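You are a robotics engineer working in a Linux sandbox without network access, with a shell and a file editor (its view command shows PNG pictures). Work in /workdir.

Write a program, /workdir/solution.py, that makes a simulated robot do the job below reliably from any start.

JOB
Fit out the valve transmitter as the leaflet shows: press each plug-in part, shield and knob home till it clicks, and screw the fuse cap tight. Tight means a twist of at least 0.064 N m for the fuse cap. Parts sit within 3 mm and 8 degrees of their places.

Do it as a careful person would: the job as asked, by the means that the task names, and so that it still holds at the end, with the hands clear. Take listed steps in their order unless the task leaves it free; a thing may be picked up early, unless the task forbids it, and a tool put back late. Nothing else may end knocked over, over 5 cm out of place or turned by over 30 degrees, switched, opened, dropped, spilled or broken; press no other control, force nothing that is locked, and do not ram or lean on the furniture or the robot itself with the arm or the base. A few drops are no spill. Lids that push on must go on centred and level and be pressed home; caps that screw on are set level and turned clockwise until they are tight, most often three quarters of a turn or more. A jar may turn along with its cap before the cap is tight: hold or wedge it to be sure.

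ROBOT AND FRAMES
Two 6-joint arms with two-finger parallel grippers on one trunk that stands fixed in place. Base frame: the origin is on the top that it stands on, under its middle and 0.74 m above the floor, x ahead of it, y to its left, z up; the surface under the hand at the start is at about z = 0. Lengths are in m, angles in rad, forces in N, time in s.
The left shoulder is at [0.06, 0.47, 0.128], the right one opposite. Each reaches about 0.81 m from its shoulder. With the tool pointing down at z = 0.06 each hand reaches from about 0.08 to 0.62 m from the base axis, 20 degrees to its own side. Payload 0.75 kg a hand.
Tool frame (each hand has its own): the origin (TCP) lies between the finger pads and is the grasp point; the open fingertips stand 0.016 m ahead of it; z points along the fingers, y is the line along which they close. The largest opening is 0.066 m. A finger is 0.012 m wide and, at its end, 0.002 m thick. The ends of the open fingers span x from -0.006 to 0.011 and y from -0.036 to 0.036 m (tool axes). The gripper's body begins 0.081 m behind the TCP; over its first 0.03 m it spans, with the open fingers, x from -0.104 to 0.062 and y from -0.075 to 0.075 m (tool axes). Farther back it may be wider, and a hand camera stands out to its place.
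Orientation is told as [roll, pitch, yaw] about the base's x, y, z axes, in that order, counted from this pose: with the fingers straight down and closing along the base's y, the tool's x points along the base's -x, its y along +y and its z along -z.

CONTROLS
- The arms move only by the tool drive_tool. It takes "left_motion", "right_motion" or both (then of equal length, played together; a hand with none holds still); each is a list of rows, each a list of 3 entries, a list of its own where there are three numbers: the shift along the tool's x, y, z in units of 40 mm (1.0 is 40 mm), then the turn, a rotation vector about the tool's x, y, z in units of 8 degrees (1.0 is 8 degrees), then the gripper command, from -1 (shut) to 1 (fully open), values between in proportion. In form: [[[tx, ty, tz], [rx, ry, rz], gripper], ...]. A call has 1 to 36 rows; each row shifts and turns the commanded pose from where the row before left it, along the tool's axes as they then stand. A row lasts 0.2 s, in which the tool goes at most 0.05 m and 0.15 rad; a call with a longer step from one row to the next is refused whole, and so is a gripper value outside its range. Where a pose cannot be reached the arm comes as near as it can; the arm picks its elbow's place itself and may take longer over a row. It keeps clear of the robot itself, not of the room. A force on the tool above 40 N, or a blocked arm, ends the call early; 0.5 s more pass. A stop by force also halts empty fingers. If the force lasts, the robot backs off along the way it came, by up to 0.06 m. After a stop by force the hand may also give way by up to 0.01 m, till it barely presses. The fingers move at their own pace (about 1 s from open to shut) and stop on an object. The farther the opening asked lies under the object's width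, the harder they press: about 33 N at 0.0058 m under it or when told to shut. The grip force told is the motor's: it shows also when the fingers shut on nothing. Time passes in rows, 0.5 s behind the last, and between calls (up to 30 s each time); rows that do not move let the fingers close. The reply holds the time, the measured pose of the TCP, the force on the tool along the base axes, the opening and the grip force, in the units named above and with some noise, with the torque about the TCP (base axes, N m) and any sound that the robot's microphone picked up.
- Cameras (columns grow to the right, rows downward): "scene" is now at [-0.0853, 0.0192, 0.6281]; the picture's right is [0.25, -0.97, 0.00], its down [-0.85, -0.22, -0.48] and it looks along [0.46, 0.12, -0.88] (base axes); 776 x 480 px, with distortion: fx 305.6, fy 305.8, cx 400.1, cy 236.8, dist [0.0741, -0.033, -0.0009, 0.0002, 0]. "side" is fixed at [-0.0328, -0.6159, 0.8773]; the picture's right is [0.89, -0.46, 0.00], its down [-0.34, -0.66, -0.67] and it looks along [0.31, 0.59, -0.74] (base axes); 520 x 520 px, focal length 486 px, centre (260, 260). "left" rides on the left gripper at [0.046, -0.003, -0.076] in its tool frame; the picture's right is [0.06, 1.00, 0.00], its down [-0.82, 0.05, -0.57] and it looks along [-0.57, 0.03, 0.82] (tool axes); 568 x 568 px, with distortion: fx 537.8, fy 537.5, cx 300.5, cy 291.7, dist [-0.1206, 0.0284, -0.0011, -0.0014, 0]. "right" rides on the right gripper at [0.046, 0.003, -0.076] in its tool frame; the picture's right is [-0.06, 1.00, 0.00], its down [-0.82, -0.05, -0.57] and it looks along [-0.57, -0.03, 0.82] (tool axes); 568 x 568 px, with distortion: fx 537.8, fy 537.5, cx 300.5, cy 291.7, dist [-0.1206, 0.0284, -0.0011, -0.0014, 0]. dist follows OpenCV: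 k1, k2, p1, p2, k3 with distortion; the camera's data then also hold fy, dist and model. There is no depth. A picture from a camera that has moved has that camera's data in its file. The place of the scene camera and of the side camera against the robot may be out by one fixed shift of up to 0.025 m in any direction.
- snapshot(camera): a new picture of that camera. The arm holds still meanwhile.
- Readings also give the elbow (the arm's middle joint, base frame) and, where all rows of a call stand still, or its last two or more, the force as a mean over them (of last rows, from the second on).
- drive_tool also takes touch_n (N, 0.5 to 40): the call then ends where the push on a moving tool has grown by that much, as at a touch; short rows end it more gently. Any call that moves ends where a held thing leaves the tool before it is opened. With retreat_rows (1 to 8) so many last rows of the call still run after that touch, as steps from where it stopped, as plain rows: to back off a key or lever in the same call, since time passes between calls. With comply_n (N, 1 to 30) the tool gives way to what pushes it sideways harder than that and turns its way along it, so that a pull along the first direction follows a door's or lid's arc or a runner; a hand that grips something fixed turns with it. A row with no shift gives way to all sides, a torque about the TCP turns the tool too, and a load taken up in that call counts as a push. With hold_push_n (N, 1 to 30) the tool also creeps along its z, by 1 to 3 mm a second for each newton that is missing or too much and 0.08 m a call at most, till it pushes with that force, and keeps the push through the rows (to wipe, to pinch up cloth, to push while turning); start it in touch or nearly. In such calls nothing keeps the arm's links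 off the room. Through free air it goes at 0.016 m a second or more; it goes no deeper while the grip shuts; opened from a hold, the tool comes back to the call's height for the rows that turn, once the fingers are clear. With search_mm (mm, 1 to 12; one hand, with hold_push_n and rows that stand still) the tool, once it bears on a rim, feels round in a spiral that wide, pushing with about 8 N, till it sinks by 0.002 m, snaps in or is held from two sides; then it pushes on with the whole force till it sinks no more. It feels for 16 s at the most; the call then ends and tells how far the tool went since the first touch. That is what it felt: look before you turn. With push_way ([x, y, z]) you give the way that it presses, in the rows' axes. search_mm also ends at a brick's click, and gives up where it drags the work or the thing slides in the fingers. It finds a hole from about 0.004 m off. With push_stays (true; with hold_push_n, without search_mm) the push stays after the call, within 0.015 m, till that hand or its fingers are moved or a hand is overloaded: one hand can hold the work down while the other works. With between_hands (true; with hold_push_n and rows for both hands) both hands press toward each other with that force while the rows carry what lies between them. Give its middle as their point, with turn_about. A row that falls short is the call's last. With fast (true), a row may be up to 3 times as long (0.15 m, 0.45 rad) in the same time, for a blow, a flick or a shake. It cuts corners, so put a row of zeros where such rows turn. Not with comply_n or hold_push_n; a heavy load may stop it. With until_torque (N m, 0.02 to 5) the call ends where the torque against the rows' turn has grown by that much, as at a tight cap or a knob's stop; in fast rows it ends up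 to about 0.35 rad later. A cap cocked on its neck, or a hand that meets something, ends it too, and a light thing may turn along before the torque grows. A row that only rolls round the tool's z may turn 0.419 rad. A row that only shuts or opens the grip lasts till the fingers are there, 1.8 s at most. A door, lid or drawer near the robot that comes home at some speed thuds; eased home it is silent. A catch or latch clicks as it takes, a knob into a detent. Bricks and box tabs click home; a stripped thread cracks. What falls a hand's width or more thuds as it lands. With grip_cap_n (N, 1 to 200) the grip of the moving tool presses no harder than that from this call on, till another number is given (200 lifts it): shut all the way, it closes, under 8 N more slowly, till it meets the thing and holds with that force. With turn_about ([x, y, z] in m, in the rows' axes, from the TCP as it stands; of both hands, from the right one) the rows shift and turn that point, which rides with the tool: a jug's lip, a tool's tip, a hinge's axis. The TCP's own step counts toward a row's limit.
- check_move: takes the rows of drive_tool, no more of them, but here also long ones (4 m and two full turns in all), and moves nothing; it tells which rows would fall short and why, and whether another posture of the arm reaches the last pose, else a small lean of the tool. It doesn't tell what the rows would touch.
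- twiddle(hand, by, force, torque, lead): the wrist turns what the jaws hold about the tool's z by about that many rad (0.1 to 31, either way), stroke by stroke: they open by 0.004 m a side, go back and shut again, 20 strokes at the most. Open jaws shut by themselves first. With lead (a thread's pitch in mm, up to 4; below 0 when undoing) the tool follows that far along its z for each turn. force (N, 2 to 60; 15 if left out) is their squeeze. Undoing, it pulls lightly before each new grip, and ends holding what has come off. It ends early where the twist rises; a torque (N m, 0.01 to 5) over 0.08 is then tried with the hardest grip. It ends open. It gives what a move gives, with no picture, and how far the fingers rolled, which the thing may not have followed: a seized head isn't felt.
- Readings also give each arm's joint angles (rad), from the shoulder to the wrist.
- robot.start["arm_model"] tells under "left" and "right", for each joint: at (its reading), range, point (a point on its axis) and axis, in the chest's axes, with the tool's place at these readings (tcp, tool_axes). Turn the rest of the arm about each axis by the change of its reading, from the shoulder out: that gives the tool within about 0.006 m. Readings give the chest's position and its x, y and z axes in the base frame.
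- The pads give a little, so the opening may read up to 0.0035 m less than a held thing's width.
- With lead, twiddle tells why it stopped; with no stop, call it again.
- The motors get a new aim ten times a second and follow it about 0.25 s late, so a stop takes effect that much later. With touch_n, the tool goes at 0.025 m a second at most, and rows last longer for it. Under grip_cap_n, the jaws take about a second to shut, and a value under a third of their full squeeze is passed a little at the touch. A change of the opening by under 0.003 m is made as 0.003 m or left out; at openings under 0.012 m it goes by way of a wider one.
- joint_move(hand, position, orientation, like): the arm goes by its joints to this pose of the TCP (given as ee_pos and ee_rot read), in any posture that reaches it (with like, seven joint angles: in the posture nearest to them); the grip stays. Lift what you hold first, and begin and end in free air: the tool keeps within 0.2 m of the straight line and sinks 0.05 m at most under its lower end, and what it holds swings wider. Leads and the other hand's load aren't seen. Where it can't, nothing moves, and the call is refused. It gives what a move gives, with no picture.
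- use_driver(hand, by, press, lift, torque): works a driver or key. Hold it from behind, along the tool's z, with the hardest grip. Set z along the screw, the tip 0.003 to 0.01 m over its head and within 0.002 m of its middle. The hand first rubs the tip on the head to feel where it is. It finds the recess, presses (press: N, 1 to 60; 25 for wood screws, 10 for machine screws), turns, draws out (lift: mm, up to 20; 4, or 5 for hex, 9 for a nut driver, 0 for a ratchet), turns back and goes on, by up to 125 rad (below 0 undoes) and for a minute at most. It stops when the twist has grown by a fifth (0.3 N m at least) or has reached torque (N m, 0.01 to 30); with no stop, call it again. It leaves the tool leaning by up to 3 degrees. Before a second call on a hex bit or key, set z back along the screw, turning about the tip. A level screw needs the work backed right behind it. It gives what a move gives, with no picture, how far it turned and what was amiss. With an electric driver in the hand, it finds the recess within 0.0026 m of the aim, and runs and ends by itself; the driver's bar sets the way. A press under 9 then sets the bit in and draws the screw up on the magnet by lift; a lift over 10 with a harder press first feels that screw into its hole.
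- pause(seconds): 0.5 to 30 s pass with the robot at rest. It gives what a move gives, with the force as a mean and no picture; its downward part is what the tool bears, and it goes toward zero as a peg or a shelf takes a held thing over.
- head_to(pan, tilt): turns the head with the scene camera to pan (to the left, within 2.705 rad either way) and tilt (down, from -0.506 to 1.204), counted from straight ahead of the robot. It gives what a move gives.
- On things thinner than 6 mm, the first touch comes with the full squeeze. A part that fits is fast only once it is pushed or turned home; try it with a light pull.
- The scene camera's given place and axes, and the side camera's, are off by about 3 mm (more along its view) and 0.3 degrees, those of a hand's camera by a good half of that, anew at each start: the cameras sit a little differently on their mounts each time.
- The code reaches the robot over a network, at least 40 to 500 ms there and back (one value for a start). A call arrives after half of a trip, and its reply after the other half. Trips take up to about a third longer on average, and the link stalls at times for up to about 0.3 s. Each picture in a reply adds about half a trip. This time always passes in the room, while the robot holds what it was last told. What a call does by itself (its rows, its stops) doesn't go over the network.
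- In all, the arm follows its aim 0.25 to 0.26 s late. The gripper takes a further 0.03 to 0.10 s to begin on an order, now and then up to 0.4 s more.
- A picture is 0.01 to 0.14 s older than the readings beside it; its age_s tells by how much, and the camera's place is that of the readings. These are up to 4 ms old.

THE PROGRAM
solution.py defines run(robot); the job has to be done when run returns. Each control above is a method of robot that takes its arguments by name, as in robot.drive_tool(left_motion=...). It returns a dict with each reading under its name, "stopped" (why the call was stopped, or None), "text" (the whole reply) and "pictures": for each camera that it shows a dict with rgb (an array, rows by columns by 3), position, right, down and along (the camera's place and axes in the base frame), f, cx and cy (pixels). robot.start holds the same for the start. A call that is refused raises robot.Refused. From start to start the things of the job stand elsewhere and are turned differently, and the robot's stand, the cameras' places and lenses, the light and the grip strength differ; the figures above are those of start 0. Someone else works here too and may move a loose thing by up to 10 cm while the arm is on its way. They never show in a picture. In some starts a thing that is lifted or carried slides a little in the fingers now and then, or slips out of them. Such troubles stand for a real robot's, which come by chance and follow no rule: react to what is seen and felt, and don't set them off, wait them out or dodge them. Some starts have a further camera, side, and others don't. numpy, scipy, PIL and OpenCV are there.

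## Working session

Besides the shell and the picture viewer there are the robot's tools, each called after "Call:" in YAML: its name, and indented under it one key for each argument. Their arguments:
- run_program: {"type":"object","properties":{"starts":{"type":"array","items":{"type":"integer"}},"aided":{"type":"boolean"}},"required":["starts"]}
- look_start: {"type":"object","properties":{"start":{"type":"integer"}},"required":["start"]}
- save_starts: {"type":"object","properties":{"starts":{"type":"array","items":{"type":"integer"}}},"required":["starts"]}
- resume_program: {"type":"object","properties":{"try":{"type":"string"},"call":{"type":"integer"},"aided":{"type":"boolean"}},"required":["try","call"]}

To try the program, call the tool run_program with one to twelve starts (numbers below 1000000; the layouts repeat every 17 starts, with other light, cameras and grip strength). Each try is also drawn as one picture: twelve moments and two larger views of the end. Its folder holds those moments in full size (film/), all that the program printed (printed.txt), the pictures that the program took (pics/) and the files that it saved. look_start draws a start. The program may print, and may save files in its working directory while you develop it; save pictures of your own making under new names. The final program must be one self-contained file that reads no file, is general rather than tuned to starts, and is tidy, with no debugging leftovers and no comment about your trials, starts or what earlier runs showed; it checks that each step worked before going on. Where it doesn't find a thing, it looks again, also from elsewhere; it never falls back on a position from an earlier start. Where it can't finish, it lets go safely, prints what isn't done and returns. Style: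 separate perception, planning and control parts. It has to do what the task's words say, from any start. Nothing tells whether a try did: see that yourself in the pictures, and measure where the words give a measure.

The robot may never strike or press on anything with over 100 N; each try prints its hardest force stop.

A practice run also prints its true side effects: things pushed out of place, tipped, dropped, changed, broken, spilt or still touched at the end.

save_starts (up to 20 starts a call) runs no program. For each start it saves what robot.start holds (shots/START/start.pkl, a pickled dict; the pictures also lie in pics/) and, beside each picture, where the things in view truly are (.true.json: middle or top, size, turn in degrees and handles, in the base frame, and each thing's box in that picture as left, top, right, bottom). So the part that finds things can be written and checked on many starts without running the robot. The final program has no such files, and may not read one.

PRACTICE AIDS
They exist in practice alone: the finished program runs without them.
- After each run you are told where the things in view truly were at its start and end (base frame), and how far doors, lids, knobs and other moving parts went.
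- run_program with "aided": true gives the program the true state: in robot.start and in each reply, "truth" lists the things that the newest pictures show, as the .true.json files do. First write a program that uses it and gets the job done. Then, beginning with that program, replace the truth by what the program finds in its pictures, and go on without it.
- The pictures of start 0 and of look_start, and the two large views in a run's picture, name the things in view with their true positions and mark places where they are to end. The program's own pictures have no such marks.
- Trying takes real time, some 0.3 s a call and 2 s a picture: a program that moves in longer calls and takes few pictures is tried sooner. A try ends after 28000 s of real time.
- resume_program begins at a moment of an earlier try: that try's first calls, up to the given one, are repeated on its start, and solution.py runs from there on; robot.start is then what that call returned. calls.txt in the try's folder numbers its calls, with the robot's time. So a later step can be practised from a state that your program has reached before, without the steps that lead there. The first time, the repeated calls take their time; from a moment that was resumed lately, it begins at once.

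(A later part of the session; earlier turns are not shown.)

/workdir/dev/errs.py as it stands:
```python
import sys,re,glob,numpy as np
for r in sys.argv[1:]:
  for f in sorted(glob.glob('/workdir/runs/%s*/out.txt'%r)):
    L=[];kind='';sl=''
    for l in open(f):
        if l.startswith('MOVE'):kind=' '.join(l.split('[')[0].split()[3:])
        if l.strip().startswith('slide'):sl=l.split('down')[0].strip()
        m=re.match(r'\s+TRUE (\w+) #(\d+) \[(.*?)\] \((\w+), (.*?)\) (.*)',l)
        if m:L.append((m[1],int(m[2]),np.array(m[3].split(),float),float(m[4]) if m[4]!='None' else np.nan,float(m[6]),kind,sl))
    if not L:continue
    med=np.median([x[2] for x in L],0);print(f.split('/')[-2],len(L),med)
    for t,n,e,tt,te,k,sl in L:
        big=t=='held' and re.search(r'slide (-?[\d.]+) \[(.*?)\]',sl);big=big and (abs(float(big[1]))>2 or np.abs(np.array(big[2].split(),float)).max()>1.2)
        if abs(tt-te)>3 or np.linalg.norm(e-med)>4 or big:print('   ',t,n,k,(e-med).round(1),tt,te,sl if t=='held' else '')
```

```bash
cd /workdir && python - <<'E'
import cv2,numpy as np
ims=[cv2.resize(cv2.imread('runs/042_start106/'+f)[60:360,150:450],None,fx=1.5,fy=1.5) for f in ('o0599_ref.jpg','o0601_held.jpg','o0603_held.jpg')]
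cv2.imwrite('tmp/a.png',np.hstack(ims))
E
python dev/errs.py 042 2>&1 | sed 's/  */ /g' | cut -c1-150
```

```text
042_start103 132 [ 5.7 -1.8 -0.45]
 pre 283 cooler upside down [ 0.5 -1.4 0.2] 0.0 179.588 
 ref 292 cooler upside down [ 0.4 -0.6 0.2] 0.0 179.595 
 held 294 cooler upside down [-0.2 -0.8 0.8] 0.0 179.864 slide 0.0 [0. 0.] 0.463 0.463 0.463
 held 319 cooler lying [1. 0.2 0.8] 179.0 0.128 slide 0.0 [0. 0.] 0.396 0.396 0.396
 held 327 cooler lying [0.4 0.4 1. ] 179.0 0.87 slide 0.0 [0. 0.] 0.454 0.454 0.454
 held 335 cooler lying [0.5 1. 0.8] 179.0 0.347 slide 0.0 [0. 0.] 0.445 0.445 0.45
 held 343 cooler lying [0.3 1.2 1. ] 178.0 0.255 slide 0.0 [0. 0.] 0.454 0.454 0.456
 held 351 cooler lying [0.8 0.9 1.8] 178.0 0.408 slide 0.0 [0. 0.] 0.453 0.453 0.46
 held 359 cooler lying [1.2 0.8 1.8] 178.0 0.284 slide 0.0 [0. 0.] 0.453 0.453 0.455
 held 392 cooler lying [ 0. 0.7 -1.4] 180.0 0.165 slide 0.0 [0. 0.] 0.401 0.401 0.401
 held 401 cooler lying [ 0.9 0.3 -0.8] 180.0 0.296 slide 0.0 [0. 0.] 0.471 0.471 0.476
 held 410 cooler lying [ 0.9 0.3 -0.6] 180.0 0.052 slide 0.0 [0. 0.] 0.49 0.49 0.494
 held 418 cooler lying [ 0.5 0.2 -1. ] 180.0 0.242 slide 0.0 [0. 0.] 0.514 0.514 0.516
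 held 427 cooler lying [ 0.5 0.7 -0.4] 180.0 0.146 slide 0.0 [0. 0.] 0.512 0.512 0.512
 held 437 cooler lying [ 0.7 1.1 -0.8] 180.0 0.219 slide 0.0 [0. 0.] 0.518 0.518 0.521
 pre 485 small valve lying [-3.9 -4.3 1. ] 90.0 90.078 
 pre 487 small valve lying [-4.9 -5.3 1.4] 90.0 90.081 
 ref 496 small valve lying [-4.7 -5.2 0.2] 90.0 90.05 
 held 498 small valve lying [-4.5 -5.4 -0. ] 90.0 90.061 slide 0.0 [0. 0.] 0.254 0.254 0.254
 held 501 small valve lying [-0.7 -1.2 5.4] 0.0 0.184 slide 0.0 [0. 0.] 0.133 0.133 0.133
 held 535 small valve lying [1.4 0.8 0. ] 4.0 0.054 slide 0.0 [0. 0.] 0.062 0.062 0.125
 held 1273 blue crystal lying [-0.9 0.9 -0.8] 4.0 0.131 slide 0.0 [0. 0.] 0.314 0.314 0.405
042_start105 105 [ 2.8 2.5 -0.4]
 held 178 output valve lying [ 0.5 -0.2 0.1] 3.0 2.855 slide -3.0 [-1. 1.] 0.352 0.146 0.352
 pre 314 cooler upside down [0. 0.6 0. ] 0.0 179.87 
 held 710 fuse standing [-0.1 -0.6 1. ] 4.0 0.115 slide 0.0 [0. 0.] 0.302 0.302 0.392
 held 958 yellow crystal racked [-0.2 -0.1 0.7] 1.0 4.674 slide -4.5 [-2. 5.5] 0.258 0.105 0.258
 held 960 yellow crystal racked [-0.5 -1.2 1.2] 5.0 0.085 slide 0.0 [0. 0.] 0.302 0.302 0.302
 held 1014 blue crystal racked [0. 0.1 0.2] 1.0 0.652 slide 0.0 [-1. 4.] 0.242 0.121 0.249
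 held 1052 blue crystal racked [ 0.7 -1.2 0.8] 10.0 0.655 slide 0.0 [0. 0.] 0.203 0.203 0.232
042_start106 111 [-0.6 0.3 -0.6]
 held 476 shield lying [-0.6 -0.8 -0.4] 2.0 1.991 slide 1.5 [-3. 2.] 0.34 0.026 0.346
 held 603 relay lying [-2.2 0. 6.1] 0.0 1.349 slide -1.5 [-1.5 4. ] 0.314 0.204 0.318
 held 605 relay lying [-1.8 0.3 6.6] 2.0 0.264 slide 0.0 [0. 0.] 0.41 0.41 0.411
 pre 639 relay racked [7.1 0.4 2.1] 34.0 6.718 
042_start107 101 [ 1.8 0.9 -0.6]
 held 207 output valve lying [ 0.4 -1. -3.9] 1.0 0.64 slide 0.0 [0. 0.] 0.243 0.243 0.243
 held 209 output valve lying [ 0.7 -1.8 -5.1] 1.0 0.429 slide 0.0 [0. 0.] 0.379 0.379 0.379
 held 439 shield lying [-1.2 -1.3 0. ] 2.0 2.598 slide 3.0 [-3.5 2.5] 0.427 -0.003 0.427
 held 497 shield lying [-0.4 -1.9 0.3] 2.0 2.199 slide 3.0 [-3.5 3. ] 0.393 0.054 0.393
 held 947 blue crystal lying [-2.3 0.1 3.6] 90.0 90.129 slide 0.0 [0. 0.] 0.356 0.356 0.356
 held 949 blue crystal lying [-0.8 2.4 4.4] 90.0 89.946 slide 0.0 [0. 0.] 0.282 0.282 0.315
 held 951 blue crystal lying [-0.8 3.1 4.6] 90.0 90.056 slide 0.0 [0. 0.] 0.362 0.362 0.362
042_start109 103 [ 3. -1.2 -0.3]
 held 812 red crystal lying [-4.1 -0.3 -0.4] 7.0 0.171 slide 0.0 [0. 0.] 0.281 0.281 0.281
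 held 823 red crystal lying [-5.3 -0.4 -0.2] 11.0 0.055 slide 0.0 [0. 0.] 0.255 0.255 0.282
 held 835 red crystal lying [-2.9 0.1 0.5] 13.0 0.371 slide 0.0 [0. 0.] 0.297 0.297 0.297
 held 847 red crystal lying [-4.1 0.7 0.6] 16.0 0.111 slide 0.0 [0. 0.] 0.369 0.369 0.429
 pre 879 red crystal racked [ 1.3 -0.1 2.5] 32.0 6.137 
 pre 881 red crystal racked [ 2. -0.2 2.8] 32.0 11.766 
 pre 883 red crystal racked [ 1.9 -0.3 3. ] 32.0 12.438 
 pre 894 red crystal racked [2.6 0. 3.1] 32.0 12.513 
 ref 904 red crystal racked [3. 0.3 3.2] 31.0 12.458 
 held 906 red crystal racked [2.1 0.3 4. ] 31.0 12.365 slide 0.0 [0. 0.] 0.291 0.291 0.305
 held 909 red crystal racked [-0.3 -5.2 -2.6] 108.0 89.913 slide 0.0 [0. 0.] 0.302 0.302 0.302
042_start110 97 [ 0.7 1.6 -0.7]
 ref 124 coil lying [-3.4 2. 4.2] 90.0 90.053 
 held 126 coil lying [-4. 2. 4.3] 90.0 90.332 slide 0.0 [0. 0.] 0.527 0.527 0.527
 held 128 coil lying [-3.8 2.5 -2.1] 0.0 0.241 slide 0.0 [0. 0.] 0.433 0.433 0.433
 held 137 coil lying [-4. 2.5 -2.1] 0.0 0.274 slide 0.0 [0. 0.] 0.595 0.595 0.595
 held 148 coil lying [-3.9 1.9 -1.8] 0.0 0.179 slide 0.0 [0. 0.] 0.592 0.592 0.592
 ref 284 small valve lying [ 2.5 3.8 -0.3] 90.0 89.678 
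 held 286 small valve lying [ 2.9 4.7 -0.6] 90.0 89.681 slide 0.0 [0. 0.] 0.2 0.2 0.2
 held 289 small valve lying [-0.4 0.2 -5.5] 1.0 0.181 slide 0.0 [0. 0.] 0.118 0.118 0.139
 held 292 small valve lying [ 3.8 -5.2 -1.2] 90.0 89.913 slide 0.0 [0. 0.] 0.141 0.141 0.141
 pre 302 small valve lying [-0.7 4.1 0.2] 90.0 90.224 
 pre 304 small valve lying [-1.8 4.8 0.6] 90.0 90.151 
 ref 313 small valve lying [-1.7 4.9 -0.3] 90.0 90.098 
 held 315 small valve lying [-1.7 5.5 0. ] 90.0 90.153 slide 0.0 [0. 0.] 0.206 0.206 0.206
 held 318 small valve lying [-0.7 -0.5 4.8] 0.0 0.247 slide 0.0 [0. 0.] 0.129 0.129 0.129
042_start111 93 [ 2.9 0.1 -0.6]
 held 128 coil lying [ 2. -1.8 3.9] 91.0 90.119 slide 0.0 [0. 0.] 0.516 0.516 0.516
042_start112 52 [ 3.85 -2.2 -0.15]
 pre 162 output valve lying [ 3.6 -3.9 2.2] 90.0 90.469 
 ref 170 output valve lying [ 3.8 -3.8 2. ] 90.0 90.533 
 held 172 output valve lying [ 3.1 -3.9 1.8] 90.0 90.607 slide 0.0 [0. 0.] 0.476 0.476 0.476
 pre 191 output valve lying [2.6 3.4 2. ] 90.0 90.175 
 pre 214 output valve lying [ 3.8 -2.5 -0. ] 90.0 90.115 
 ref 223 output valve lying [ 3.6 -2. -0.8] 90.0 90.365 
 held 225 output valve lying [ 3.8 -2. -0.8] 90.0 90.123 slide 0.0 [0. 0.] 0.28 0.28 0.28
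 pre 276 cooler upside down [ 2.4 1.6 -0.1] 0.0 179.673 
 ref 285 cooler upside down [3.2 1.6 0.2] 0.0 179.728 
 held 288 cooler upside down [ 2.2 1.2 -0.4] 0.0 179.726 slide 0.0 [0. 0.] 0.315 0.315 0.348
 pre 301 cooler lying [ 1.9 -3.8 0.4] 90.0 89.868 
 held 313 cooler lying [-0.1 0.2 1. ] 180.0 0.325 slide 0.0 [0. 0.] 0.376 0.376 0.376
 held 321 cooler lying [-0.3 0.4 0.8] 179.0 0.745 slide 0.0 [0. 0.] 0.471 0.471 0.471
 held 330 cooler lying [-0.4 0.4 1.8] 179.0 0.554 slide 0.0 [0. 0.] 0.456 0.456 0.456
 held 338 cooler lying [0.1 0.5 0.8] 178.0 0.207 slide 0.0 [0. 0.] 0.46 0.46 0.471
 held 346 cooler lying [-0.7 0.3 1. ] 178.0 0.318 slide 0.0 [0. 0.] 0.454 0.454 0.462
 held 355 cooler lying [-0. 0.9 1.5] 178.0 0.275 slide 0.0 [0. 0.] 0.45 0.45 0.455
 ref 385 cooler lying [ 3. -2.9 0.2] 90.0 90.08 
 pre 403 small valve lying [-4.8 0.1 -0.4] 90.0 90.714 
 ref 411 small valve lying [-4.4 0. -0.8] 90.0 90.91 
 held 413 small valve lying [-4.6 -0.2 -0.4] 90.0 90.757 slide 0.0 [0. 0.] 0.364 0.364 0.364
 pre 436 small valve lying [-3.7 -2. 0.2] 90.0 90.103 
 ref 444 small valve lying [-4.4 -2.2 -0.1] 90.0 89.959 
 held 446 small valve lying [-4. -1.9 1. ] 90.0 90.109 slide 0.0 [0. 0.] 0.338 0.338 0.338
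 held 448 small valve lying [-7.8 0. 0.4] 90.0 89.996 slide 0.0 [0. 0.] 0.293 0.293 0.296
 pre 458 small valve lying [-7.6 0.4 -0.8] 90.0 90.104 
 ref 466 small valve lying [-7.8 -0.5 -1.8] 90.0 90.23 
 held 468 small valve lying [-7.6 -1.2 -1.8] 90.0 90.479 slide 0.0 [0. 0.] 0.302 0.302 0.302
```

View /workdir/tmp/a.png

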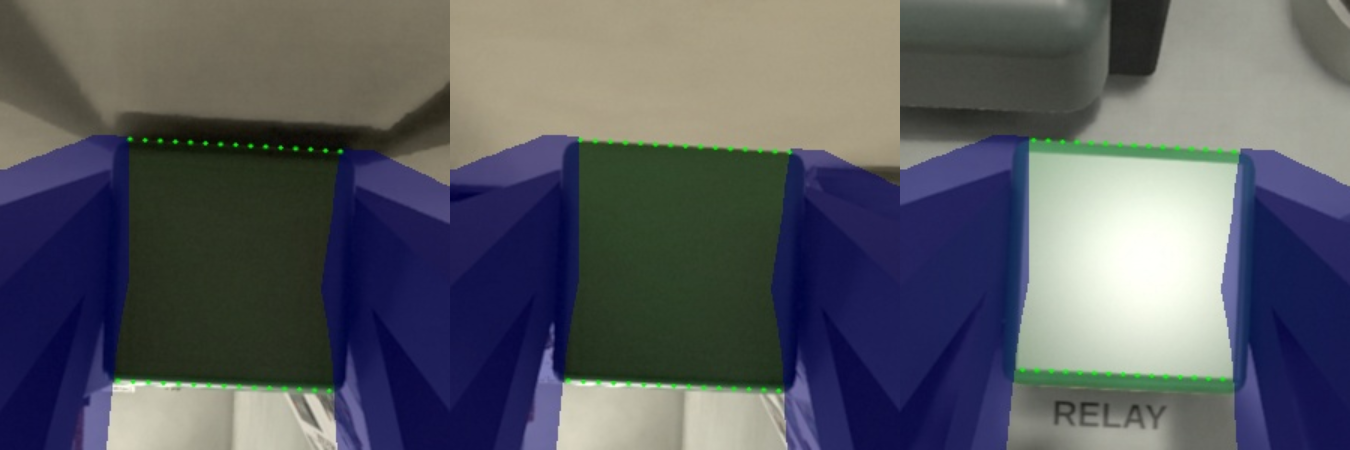

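```bash
cd /workdir; wc -l src/*.py; ls dev/resume.txt 2>/dev/null
```

```text
   122 src/a_geometry.py
   131 src/b_robot.py
   104 src/c_outline.py
   103 src/d_chassis.py
   239 src/e_parts.py
   197 src/f_vision.py
   129 src/h_calibration.py
   363 src/i_detect.py
   119 src/j_hold.py
    93 src/k_bench.py
   164 src/m_paths.py
   100 src/n_views.py
   182 src/o_grasps.py
   277 src/p_routes.py
   190 src/r_arm.py
   220 src/t_crew.py
   378 src/u_handle.py
    76 src/v_cap.py
   118 src/w_job.py
  3305 total
```

```bash
cd /workdir; cat src/w_job.py
```

```text
# ======================================================================
# The job
# ======================================================================

MOST_MOVES = 16
MOST_LOOKS, MOST_SEARCHES = 4, 2


class Job:
    def __init__(self, robot):
        self.crew = Crew(robot)
        self.bench = self.crew.bench
        self.planner = Planner(self.bench)

    def survey(self):
        self.crew.find_fixtures()
        self.crew.search(earlier=self.crew.calibrate())

    def find(self, name):
        """Makes sure that the parts gone missing are found again, and that one of a kind is at hand."""
        bench = self.bench
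        for searches in itertools.count():
            for _ in range(MOST_LOOKS):
                if bench.last_seen:
                    kind, point = bench.last_seen.pop()
                    self.crew.search(point)
                    self.crew.search_fixtures(kind, point)
            bench.last_seen.clear()
            if any(part.kind.name == name for part in bench.loose_parts()):
                return
            if searches == MOST_SEARCHES:
                raise Trouble("no %s is to be found" % name)
            self.crew.search()
            bench.phantoms.clear()
            if searches:
                self.crew.search_fixtures(KINDS[name])

    def fit_one(self, name):
        """Brings a part of a kind to a seat, moving it or others about as it takes."""
        searches = 0
        for _ in range(MOST_MOVES):
            self.find(name)
            for part in self.bench.loose_parts():
                if part.kind.name == name and part.certainty < 0.2 and part.posture != "racked":
                    self.crew.examine(part)
            if self.bench.last_seen:
                continue
            move = self.planner.next_move()
            if move is None:
                trace("NO MOVE")
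                searches += 1
                if searches > MOST_SEARCHES:
                    break
                self.planner.setbacks.clear()
                self.crew.search()
                continue
            try:
                if isinstance(move, Nudge):
                    trace("DRAG", move.part.kind.name, move.side, move.run * 1e3, move.tool[:3] * 100)
                    nudge_part(self.crew, self.planner, move)
                else:
                    trace("MOVE", move)
                    Handling(self.crew, self.planner, move).carry_out()
            except Trouble as trouble:
                trace("TROUBLE", trouble)
            self.refasten(self.crew.arms[move.side])
            part = move.part
            if part.posture == "fitted":
                if self.secure(part):
                    return part
                part.posture = "racked"
        raise Trouble("the %s could not be fitted" % name)

    def secure(self, part):
        """Sees to it that a part which has no latch to be heard is in place for good; says whether it is."""
        if part.kind.name == "fuse cap":
            return tighten_cap(self.crew, part)
        return part.seat.clicks or self.crew.is_seated(part)

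    def refasten(self, arm):
        """Presses the parts home again round where an arm has been heard to knock one loose."""
        fitted = [part for part in self.bench.parts if part.posture == "fitted" and part.kind.name in PRESSES]
        topmost = {(part.seat.x, part.seat.y): part for part in sorted(fitted, key=lambda part: part.top[Z])}
        suspects = sorted(topmost.values(), key=lambda part: np.linalg.norm((part.top - arm.place_of_pop)[:2]))[:4]
        for part in suspects:
            if self.crew.unexplained_clicks() < 0:
                trace("REFASTEN", part.kind.name)
                with suppress(Trouble):
                    press_home(self.crew, self.planner, part)
        if self.crew.unexplained_clicks() < 0:
            print("Not done: a part has come loose near %s and does not latch again." % arm.place_of_pop.round(2))
        arm.clicks -= self.crew.unexplained_clicks()

    def fit_all(self):
        open_seats = self.planner.open_seats
        while open_seats:
            trace("STEP", self)
            open_seats.remove(self.fit_one(open_seats[0].kind).seat)

    def stand_down(self):
        for side in SIDES:
            try:
                self.crew.park(side)
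            except Trouble as trouble:
                print("Stopped: %s." % trouble)


def run(robot):
    job = Job(robot)
    try:
        job.survey()
        job.fit_all()
    except (Trouble, robot.Refused) as trouble:
        print("Stopped: %s." % trouble)
        print("Not done: " + ", ".join(seat.kind for seat in job.planner.open_seats))
    job.stand_down()
```

```bash
cd /workdir; cat src/p_routes.py src/j_hold.py
```

```text
# ======================================================================
# Planning: which part to move, with which hand, and where to
# ======================================================================

PARKED = {"left": np.array([0.0, -0.35, 1.55, 0, 1.7, 0]), "right": np.array([-0.3, -0.35, 1.55, 0, 1.7, 0])}
MOVE_COST = 7.0
AWKWARD, TOO_AWKWARD = 9.0, 14.0
NUDGE_LENGTH, MOST_NUDGES, TIGHT_PUSH = 0.032, 7, 20.0
STANDS_ALONE = ("shield", "cooler", "fuse cap", "knob")


@dataclass
class Move:
    """One part taken up by one arm and put down again; cost is that of its whole way to its seat."""
    part: Part
    side: str
    grasp: np.ndarray
    width: float
    start: Stance
    place: Place
    end: Stance
    cost: float
    pick_cost: float


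@dataclass
class Nudge:
    """One part pushed along the table by the shut fingertips, or by one of the open fingers."""
    part: Part
    side: str
    tool: np.ndarray
    opening: float
    run: np.ndarray
    cost: float


class Planner:
    def __init__(self, bench):
        self.bench = bench
        self.open_seats = leaflet_steps()
        self.setbacks = []      # (side, tool pose) pairs at which something went wrong
        self.nudges = Counter()

    def spaces(self, without=(), filled=()):
        """Each arm's free space, leaving out some parts, and as it will be once some seats are filled."""
        calibration = self.bench.calibration
        solids = self.bench.solids(without)
        solids += [solid for seat in filled for solid in part_solids(KINDS[seat.kind], seat.pose(self.bench.chassis))]
        return [FreeSpace(calibration.kinematics[side], calibration.offsets[side], 0.0, solids, PARKED[OTHER_SIDE[side]])
                for side in SIDES]

    def accesses(self, spaces, kind, place):
        return [Access(space, kind, place, grasps_of(kind.name), self.setbacks) for space in spaces]

    def seat_place(self, seat):
        lowest = seat.depth + 0.002 if KINDS[seat.kind].pins or seat.kind == "fuse" else 0.002
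        return Place(seat.pose(self.bench.chassis), "fitted", seat.lift, lowest, seat=seat)

    def present_place(self, part):
        if part.seat:
            return replace(self.seat_place(part.seat), pose=part.pose, slant=0.3)
        return Place(part.pose, part.posture, 0.016 * (part.posture == "racked"), slant=0.55)

    def free_spots(self, part, count=9):
        """Well spread spots on the table with room all round."""
        bench = self.bench
        points = bench.open_table(0.02)
        solids = bench.solids([part]) + STAND_SOLIDS
        room = np.min([solid.distance(points) for solid in solids], axis=0) - (part.kind.height / 2 + part.kind.pins) * MM
        reach = np.min([np.linalg.norm((points - SHOULDER[side])[:, :2], axis=1) for side in SIDES], axis=0)
        merit = np.minimum(room, 0.05) - 0.1 * np.abs(reach - 0.33)
        merit[(room < 0.015) | (reach < 0.2) | (points[:, X] < 0.1) | (np.abs(points[:, Y]) > 0.53)] = -1
        spots = []
        while len(spots) < count and merit.max() > -1:
            spots.append(points[merit.argmax()] * (1, 1, 0))
            merit[np.linalg.norm((points - spots[-1])[:, :2], axis=1) < 0.11] = -1
        return spots

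    def resting_places(self, part):
        """Where a part can be put down to be taken up in another way."""
        kind, bench, places = part.kind, self.bench, []
        for spot in self.free_spots(part):
            places += [Place(shift(*spot) @ spin(Z, turn) @ resting_pose(kind, "lying"), "lying", cost=0.5)
                       for turn in np.arange(12) * 30 * DEG]
            if kind.name in STANDS_ALONE:
                places.append(Place(shift(*spot), "standing", cost=0.5))
        others = [other for other in bench.parts if other is not part]
        for x, y, rim in RACK_HOLES.get(kind.name, ()):
            pose = bench.chassis @ shift(x * MM, y * MM, (RACK_FLOOR + kind.pins) * MM)
            if all(other.solids()[0].distance(pose[:3, 3]) > max(kind.half) * MM + 0.008 for other in others):
                depth = (rim - RACK_FLOOR) * MM
                turns = [0] if kind.is_round else np.arange(0, 360 / len(like_turns(kind)), 15) * DEG
                places += [Place(pose @ spin(Z, turn), "racked", depth, depth + (2 - kind.pins) * MM, 4.0) for turn in turns]
        return places

    def route(self, part, seat, places=(), filled=None):
        """The first move on the best way to a seat, if need be by way of the places; None if there is no way.

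        With `filled`, the seats that will be taken by then, the part only goes to one of the places for now.
        """
        kind, grasps, spaces = part.kind, grasps_of(part.kind.name), self.spaces([part])
        goal = self.seat_place(seat)
        source = self.accesses(spaces, kind, self.present_place(part))
        stops = [self.accesses(spaces if filled is None else self.spaces([part], filled), kind, goal)]
        stops += [self.accesses(spaces, kind, place) for place in places]
        places = [goal, *places]
        for own, final in zip(source, stops[0]):
            own.check(np.isfinite(final.costs) if len(places) == 1 else None)
            final.check(np.isfinite(own.costs) if len(places) == 1 else None)
        taking = np.array([access.costs for access in source]) + grasps.costs + MOVE_COST
        while True:
            at = np.array([[access.costs for access in stop] for stop in stops])
            extra = np.array([place.cost for place in places])
            onward = np.r_[0, np.full(len(places) - 1, np.inf)]
            putting = at + np.where(np.arange(len(places))[:, None, None] == 0, grasps.press_costs, 0)
            for _ in range(3):
                holding = (putting + onward[:, None, None]).min(0)
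                onward[1:] = ((at + grasps.costs + holding).min((1, 2)) + MOVE_COST + extra)[1:]
            ending = putting + onward[:, None, None]
            first = taking + ending[(filled is not None):].min(0, initial=np.inf)
            if not np.isfinite(first.min()):
                return None
            arm, grasp = np.unravel_index(first.argmin(), first.shape)
            legs = [((filled is not None) + ending[(filled is not None):, arm, grasp].argmin(), arm, grasp)]
            used = [stops[legs[0][0]][arm]]
            while legs[-1][0] != 0 and len(legs) < 5:
                stop = legs[-1][0]
                next_arm, next_grasp = np.unravel_index((at[stop] + grasps.costs + ending.min(0)).argmin(), first.shape)
                legs.append((ending[:, next_arm, next_grasp].argmin(), next_arm, next_grasp))
                used += [stops[stop][next_arm], stops[legs[-1][0]][next_arm]]
            unchecked = [access for access in used if not access.checked]
            if not unchecked:
                return Move(part, SIDES[arm], grasps.poses[grasp], grasps.widths[grasp], source[arm].stance(grasp),
                            places[legs[0][0]], used[0].stance(grasp), first.min(), taking[arm, grasp] - MOVE_COST)
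            for access in set(unchecked):
                access.check()

    def redirect(self, move, grasp, places):
        """The move as it has to be if the part is really held in this grasp, to the best of the places; or None."""
        grasps = Grasps(grasp[None], np.array([move.width]), np.zeros(1), np.zeros(1))
        space = self.spaces([move.part])[SIDES.index(move.side)]
        options = [(Access(space, move.part.kind, place, grasps, self.setbacks), place) for place in places]
        for access, _ in options:
            access.check()
        options = [(access, place) for access, place in options if np.isfinite(access.costs[0])]
        if not options:
            return None
        access, place = min(options, key=lambda option: option[0].costs[0] + option[1].cost)
        return replace(move, grasp=grasp, place=place, end=access.stance(0))

    def way_to_table(self, move, grasp):
        """As redirect, to anywhere on the table, and from as little above it as will do."""
        places = [place for place in self.resting_places(move.part) if place.posture != "racked"]
        raised = ([replace(place, pose=shift(z=drop) @ place.pose, slant=0.3) for place in places]
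                  for drop in (0, 0.004, 0.01, 0.02))
        return next(filter(None, (self.redirect(move, grasp, choice) for choice in raised)), None)

    def pick_cost(self, part, without=(), filled=(), moved=(0, 0, 0)):
        """How awkward it is at best to take a part up, if need be once it is moved by so much."""
        place = replace(self.present_place(part), pose=shift(*moved) @ self.present_place(part).pose)
        accesses = self.accesses(self.spaces([part, *without], filled), part.kind, place)
        for access in accesses:
            access.check()
        return min((access.costs + access.grasps.costs).min() for access in accesses)

    def pressing(self, part):
        """The side and the tool pose for pressing on top of a part; None if neither arm gets there."""
        presses = presses_of(part.kind)
        accesses = [Access(space, part.kind, Place(part.pose, part.posture), presses) for space in self.spaces([part])]
        for access in accesses:
            access.check()
        costs = np.array([access.costs + presses.costs for access in accesses])
        arm, press = np.unravel_index(costs.argmin(), costs.shape)
        if not np.isfinite(costs.min()):
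            return None
        return SIDES[arm], accesses[arm].stance(press).pose @ presses.poses[press]

    def seats_for(self, part):
        """The open seats at which a part is to be tried next."""
        seats = [seat for seat in self.open_seats if seat.kind == part.kind.name]
        if part.kind.name not in PAIRED:
            return seats[:1]
        return [seat for seat in seats if part.misfits[seat] == min(part.misfits[other] for other in seats)]

    def put_aside(self, part):
        """A move that takes a part to somewhere from where it can be fitted when its turn comes."""
        turn = [seat.kind for seat in self.open_seats].index(part.kind.name)
        return self.route(part, self.open_seats[turn], self.resting_places(part), self.open_seats[:turn])

    def push_costs(self, spaces, tools, run, opening):
        """How badly it suits to set the fingers down at each of the tool poses and push; above TIGHT_PUSH if not at all."""
        before, after = spaces
        gaps, guard_gaps = np.full(len(tools), 0.003), np.full(len(tools), 0.009)
        for space, step in ((before, 0 * UP), (after, run), (before, 0.015 * UP), (before, 0.03 * UP), (after, run + 0.03 * UP)):
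            left = np.flatnonzero(gaps > -0.006)
            q = space.kinematics.joints(shift(*step) @ tools[left])
            gaps[left] = np.min([gaps[left], space.clearance(q, opening), space.joint_room(q) / 12], axis=0)
            guard_gaps[left] = np.minimum(guard_gaps[left], space.guard_gap(np.nan_to_num(q)))
        costs = 6 - 700 * gaps - 400 * guard_gaps + 0.5 * tools[:, Z, Z] + setback_costs(before.side, tools, self.setbacks)
        return costs + TIGHT_PUSH * (gaps < LEAST_GAP)

    def ways_to_push(self, part, run):
        """For each arm and fingertip, the best way to push a part by this much that a narrowing search finds."""
        random, (least, most) = np.random.default_rng(0), TOUCH_RANGE
        for spaces, aside in itertools.product(zip(self.spaces(), self.spaces([part])), (0, -1, 1)):
            choices, opening = random.uniform(least, most, (4000, 6)), abs(aside) * FULL_OPENING
            for spread in (0.12, 0.07, 0.04, 0.02):
                tools = touches_of(part, run, choices, aside)
                costs = self.push_costs(spaces, tools, run, opening) + choices[:, :3] ** 2 @ (3, 1e4, 8)
                best = np.argsort(costs)[:16]
                choices = np.clip(random.normal(np.repeat(choices[best], 30, 0), spread * np.minimum(most - least, 2)), least, most)
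            if costs.min() < TIGHT_PUSH:
                yield Nudge(part, spaces[0].side, tools[best[0]], opening, run, costs.min())

    def outlook(self, part, run):
        """How badly a part is placed for taking it up after a push, or after a few more that go the same way."""
        balls, solids = part_balls(part.kind, part.pose), self.bench.solids([part]) + STAND_SOLIDS
        shares = np.array([0, 0.3, 1, 1.5, 2, 2.5, 3, 3.5, 4])
        gaps = gap_to_solids(balls[:, :3] + shares[:, None, None] * run, balls[:, 3], solids, np.ones(len(shares)))
        free = shares[np.minimum.accumulate(gaps) > min(gaps[0], 0.004) - 0.001].max()
        awkward = 2 * TOO_AWKWARD
        for pushes in range(1, int(free) + 1):
            if awkward > AWKWARD + 3 * pushes:
                awkward = min(awkward, self.pick_cost(part, moved=0.8 * pushes * run) + 4 * (pushes - 1))
        return awkward / 3 - 30 * gaps[1:3].sum() if free >= 1 else np.inf

    def nudge(self, part):
        """A way to push a part to where it is easier to take up; None if there is none."""
        self.nudges[part.kind.name] += 1
        if part.posture == "racked" or self.nudges[part.kind.name] > MOST_NUDGES:
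            return None
        runs = NUDGE_LENGTH * spin(Z, np.arange(16) * np.pi / 8)[:, :3, X]
        outlooks = [self.outlook(part, run) for run in runs]
        best, least = None, np.inf
        for index in np.argsort(outlooks):
            for nudge in self.ways_to_push(part, runs[index]) if outlooks[index] + 1.5 < least else ():
                if outlooks[index] + nudge.cost < least:
                    best, least = nudge, outlooks[index] + nudge.cost
        return best

    def make_room(self, part):
        """A move that takes away a neighbour which keeps the hand from a part, or else a nudge of the part itself."""
        others = [other for other in self.bench.loose_parts() if other is not part]
        others.sort(key=lambda other: other.solids()[0].distance(part.middle))
        count = next((count for count in range(4) if self.pick_cost(part, others[:count]) < TOO_AWKWARD), None)
        if count == 0:
            return None
        return next(filter(None, map(self.put_aside, others[:count or 0][::-1])), None) or self.nudge(part)

    def rescue(self, move):
        """A move that gets a part away before the given move would shut it in."""
        loose = self.bench.loose_parts()
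        for part in loose:
            if part is not move.part and np.linalg.norm((part.middle - move.end.pose[:3, 3])[:2]) < 0.2:
                later = self.pick_cost(part, loose, [move.place.seat])
                if later > AWKWARD and self.pick_cost(part, loose) <= later - 3:
                    rescue = self.make_room(part) or self.put_aside(part)
                    if rescue:
                        return rescue
        return None

    def next_move(self):
        """The next move towards the leaflet's first open step; None if there is none."""
        for part in self.bench.loose_parts():
            if part.seat or self.bench.is_on_deck(part):
                return self.put_aside(part)
        parts = [part for part in self.bench.loose_parts() if part.kind.name == self.open_seats[0].kind]
        pairs = [(part, self.seats_for(part)[0]) for part in parts]
        moves = [self.route(part, seat) for part, seat in pairs]
        if min((move.cost for move in moves if move), default=np.inf) > 2 * MOVE_COST + AWKWARD:
            moves = [self.route(part, seat, self.resting_places(part)) for part, seat in pairs]
        move = min(filter(None, moves), key=lambda candidate: candidate.cost, default=None)
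        if move is None or move.pick_cost > TOO_AWKWARD:
            return next(filter(None, map(self.make_room, parts)), move)
        return move.place.seat and self.rescue(move) or move


# ======================================================================
# Perception: how a part sits in the fingers
# ======================================================================

IN_HAND = (0.0012, 0.0012, 0.0005, 0.01, 0.01)
FIRM_TWIST, LOOSE_TWIST = 0.005, 0.02
HAND_SLACK = np.array([0.0001] * 3 + [0.0005] * 3)
SLIDES = np.stack(np.meshgrid(*[np.arange(-12, 12.1, 0.5) * MM] * 2), -1).reshape(-1, 2)
TWISTS = np.arange(-12, 12.1, 1.5) * DEG


def finger_plane(tool):
    """A frame between the pads, in whose x-y plane a held part can slide."""
    return tool @ shift(z=0.007) @ spin(X, np.pi / 2)


def squeezed(kind, held):
    """A part's pose in the tool frame once the pads have squared it up and brought it to the middle."""
    centre = (held @ (0, 0, inverse(held)[Z, 3], 1))[:3]
    if kind.is_round:
        held = aligned(held, Z, unit(held[:3, Z] * (1, 0, 1)), centre)
    else:
        across = np.abs(held[Y, :3]).argmax()
        held = aligned(held, across, np.array([0, np.sign(held[Y, across]), 0]), centre)
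    return shift(y=-centre[Y]) @ held


def is_gripped_amiss(kind, picture, tool, pose):
    """Whether a part that has just been gripped looks to be well away from a pose, along the gap between the fingers."""
    way, steps = unit(np.cross(tool[:3, Y], UP)), np.arange(-45, 46)
    scores = np.array([outline_match(kind, [picture], [shift(*step * MM * way) @ pose], ()) for step in steps])
    return scores[np.abs(steps) >= 10].max() > 1.25 * scores[np.abs(steps) <= 1].max()


class FineEdges:
    """For eight directions, how far edges stand out from those round them, in the straightened picture at half size."""

    def __init__(self, picture):
        tones, blocked = (cv2.undistort(image, picture.lens, picture.distortion)
                          for image in (picture.tones, picture.blocked.astype(np.uint8)))
        tones = cv2.resize(tones, None, fx=0.5, fy=0.5, interpolation=cv2.INTER_AREA)
        gx, gy = cv2.Sobel(tones, -1, 1, 0) / 8, cv2.Sobel(tones, -1, 0, 1) / 8
        maps = []
        for angle in np.arange(8) * np.pi / 8:
            c, s = np.float32(np.cos(angle)), np.float32(np.sin(angle))
            ends = [(round(4 + way * c), round(4 + way * s)) for way in (-3, 3)]
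            stroke = cv2.line(np.zeros((9, 9), np.float32), *ends, 1.0)
            across = np.linalg.norm(cv2.filter2D(c * gy - s * gx, -1, stroke / stroke.sum()), axis=2)
            edge = np.maximum(across - 1.2 * cv2.blur(np.linalg.norm(c * gx + s * gy, axis=2), (3, 3)), 0)
            edge /= edge + 4
            maps.append(cv2.GaussianBlur(edge, (0, 0), 0.7) - cv2.GaussianBlur(edge, (0, 0), 3))
        self.maps = np.array(maps) * np.pad(blocked[6:-6:2, 6:-6:2] == 0, 3)
        self.focal, self.centre = picture.lens[0, 0] / 2, picture.lens[:2, 2] / 2 - 0.25

    def on_part(self, kind, view):
        """The clearest edges on a part at a pose in the camera's frame: points on it, directions and weights."""
        strengths = self.maps.max(0)
        rows, columns = np.nonzero(strengths > 0.08)
        rays = np.c_[(np.c_[columns, rows] - self.centre) / self.focal, np.ones(len(rows))]
        depth, nearest, least = (np.full(len(rays), 0.02) for _ in range(3))
        for _ in range(30):
            distance = np.min([solid.distance(rays * depth[:, None]) for solid in part_solids(kind, view)], axis=0)
            nearest, least = np.where(distance < least, depth, nearest), np.minimum(distance, least)
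            depth = depth + np.clip(distance, 0, 0.02) / 1.2
        strengths, ways = strengths[rows, columns], self.maps.argmax(0)[rows, columns]
        kept = np.flatnonzero(least < 0.0007)
        kept = kept[np.argsort(-strengths[kept])]
        kept = kept[np.sort(np.unique(np.c_[rows, columns][kept] // 3, axis=0, return_index=True)[1])][:350]
        weights = strengths[kept] / np.sqrt(np.bincount(ways[kept], strengths[kept], 8)[ways[kept]] + 1)
        return move_points(inverse(view), rays[kept] * nearest[kept, None]), ways[kept], weights / (weights.sum() + 0.5)

    def match(self, points, ways, weights):
        """How well each set of points (m, n, 3) in the camera's frame lies on edges that run the given ways."""
        cells = points[..., :2] * (np.float32(self.focal) / points[..., 2:]) + np.float32(self.centre + 0.5)
        cells = np.clip(cells, 0, self.maps.shape[1] - 1).astype(np.int32)
        return self.maps[ways, cells[..., 1], cells[..., 0]] @ weights


class Hold:
    """A part's pose in the tool frame, followed from picture to picture by the edges that it showed last."""

    def __init__(self, kind, picture, tool, guesses):
        self.kind = kind
        fits = [self.fit(picture, tool, tool @ squeezed(kind, guess)) for guess in guesses]
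        self.adopt(picture, FineEdges(picture), tool, max(fits, key=lambda fit: fit[1])[0])

    def fit(self, picture, tool, guess, is_disturbed=False):
        twist = LOOSE_TWIST if is_disturbed or self.kind.name == "output valve" else FIRM_TWIST     # which is heavy
        prior = pose_prior(self.kind, guess, finger_plane(tool), (*IN_HAND, twist))
        pose = fit_views([picture], self.kind.outline, guess, prior, (2, 1.4, 1), (), HAND_SLACK)[1][0]
        evidence = mean_evidence(picture, self.kind.outline, pose)
        trace("   in hand", evidence, to_vector(inverse(guess) @ pose) * 1e3)
        return pose if evidence > LEAST_EVIDENCE else guess, evidence

    def adopt(self, picture, edges, tool, pose):
        self.pose = inverse(tool) @ pose
        points, _, tangents = edge_samples(picture, self.kind.outline, pose)
        self.outline = points, direction_bins(tangents), np.full(len(points), 1 / (len(points) + 15))
        self.imprint = edges.on_part(self.kind, inverse(picture.pose) @ pose)

    def follow(self, picture, tool, was_pushed):
        """Takes in a new picture, in which the part may have slid or twisted; the more likely so after a push."""
        edges, plane, into = FineEdges(picture), finger_plane(tool), inverse(picture.pose)
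        twisted = plane @ spin(Z, TWISTS) @ inverse(plane) @ tool @ self.pose
        slides = np.float32(SLIDES @ (into @ plane)[:3, :2].T)[:, None]
        outline, imprint = (np.array([edges.match(np.float32(seen) + slides, ways, weights)
                                      for seen in move_points(into @ twisted, points)])
                            for points, ways, weights in (self.outline, self.imprint))
        far, unmoved = np.linalg.norm(SLIDES, axis=1) / MM, (len(TWISTS) // 2, len(SLIDES) // 2)
        outline[unmoved] = outline[unmoved[0], far < 1.2].max()     # the last fit may have been a little off
        scores = outline + imprint
        doubts = 0.012 * np.abs(TWISTS[:, None]) / DEG + 0.004 * far + (0.1 if was_pushed else 0.3)
        doubts[unmoved] = 0
        twist, slide = np.unravel_index((scores / max(scores.max(), 0.2) - doubts).argmax(), scores.shape)
        trace("   slide", TWISTS[twist] / DEG, SLIDES[slide] * 1e3, scores[twist, slide], scores[unmoved], scores.max(), "down", -tool[2, [0, 2]])
        guess = shift(*plane[:3, :2] @ SLIDES[slide]) @ twisted[twist]
        self.adopt(picture, edges, tool, self.fit(picture, tool, guess, was_pushed or (twist, slide) != unmoved)[0])
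```

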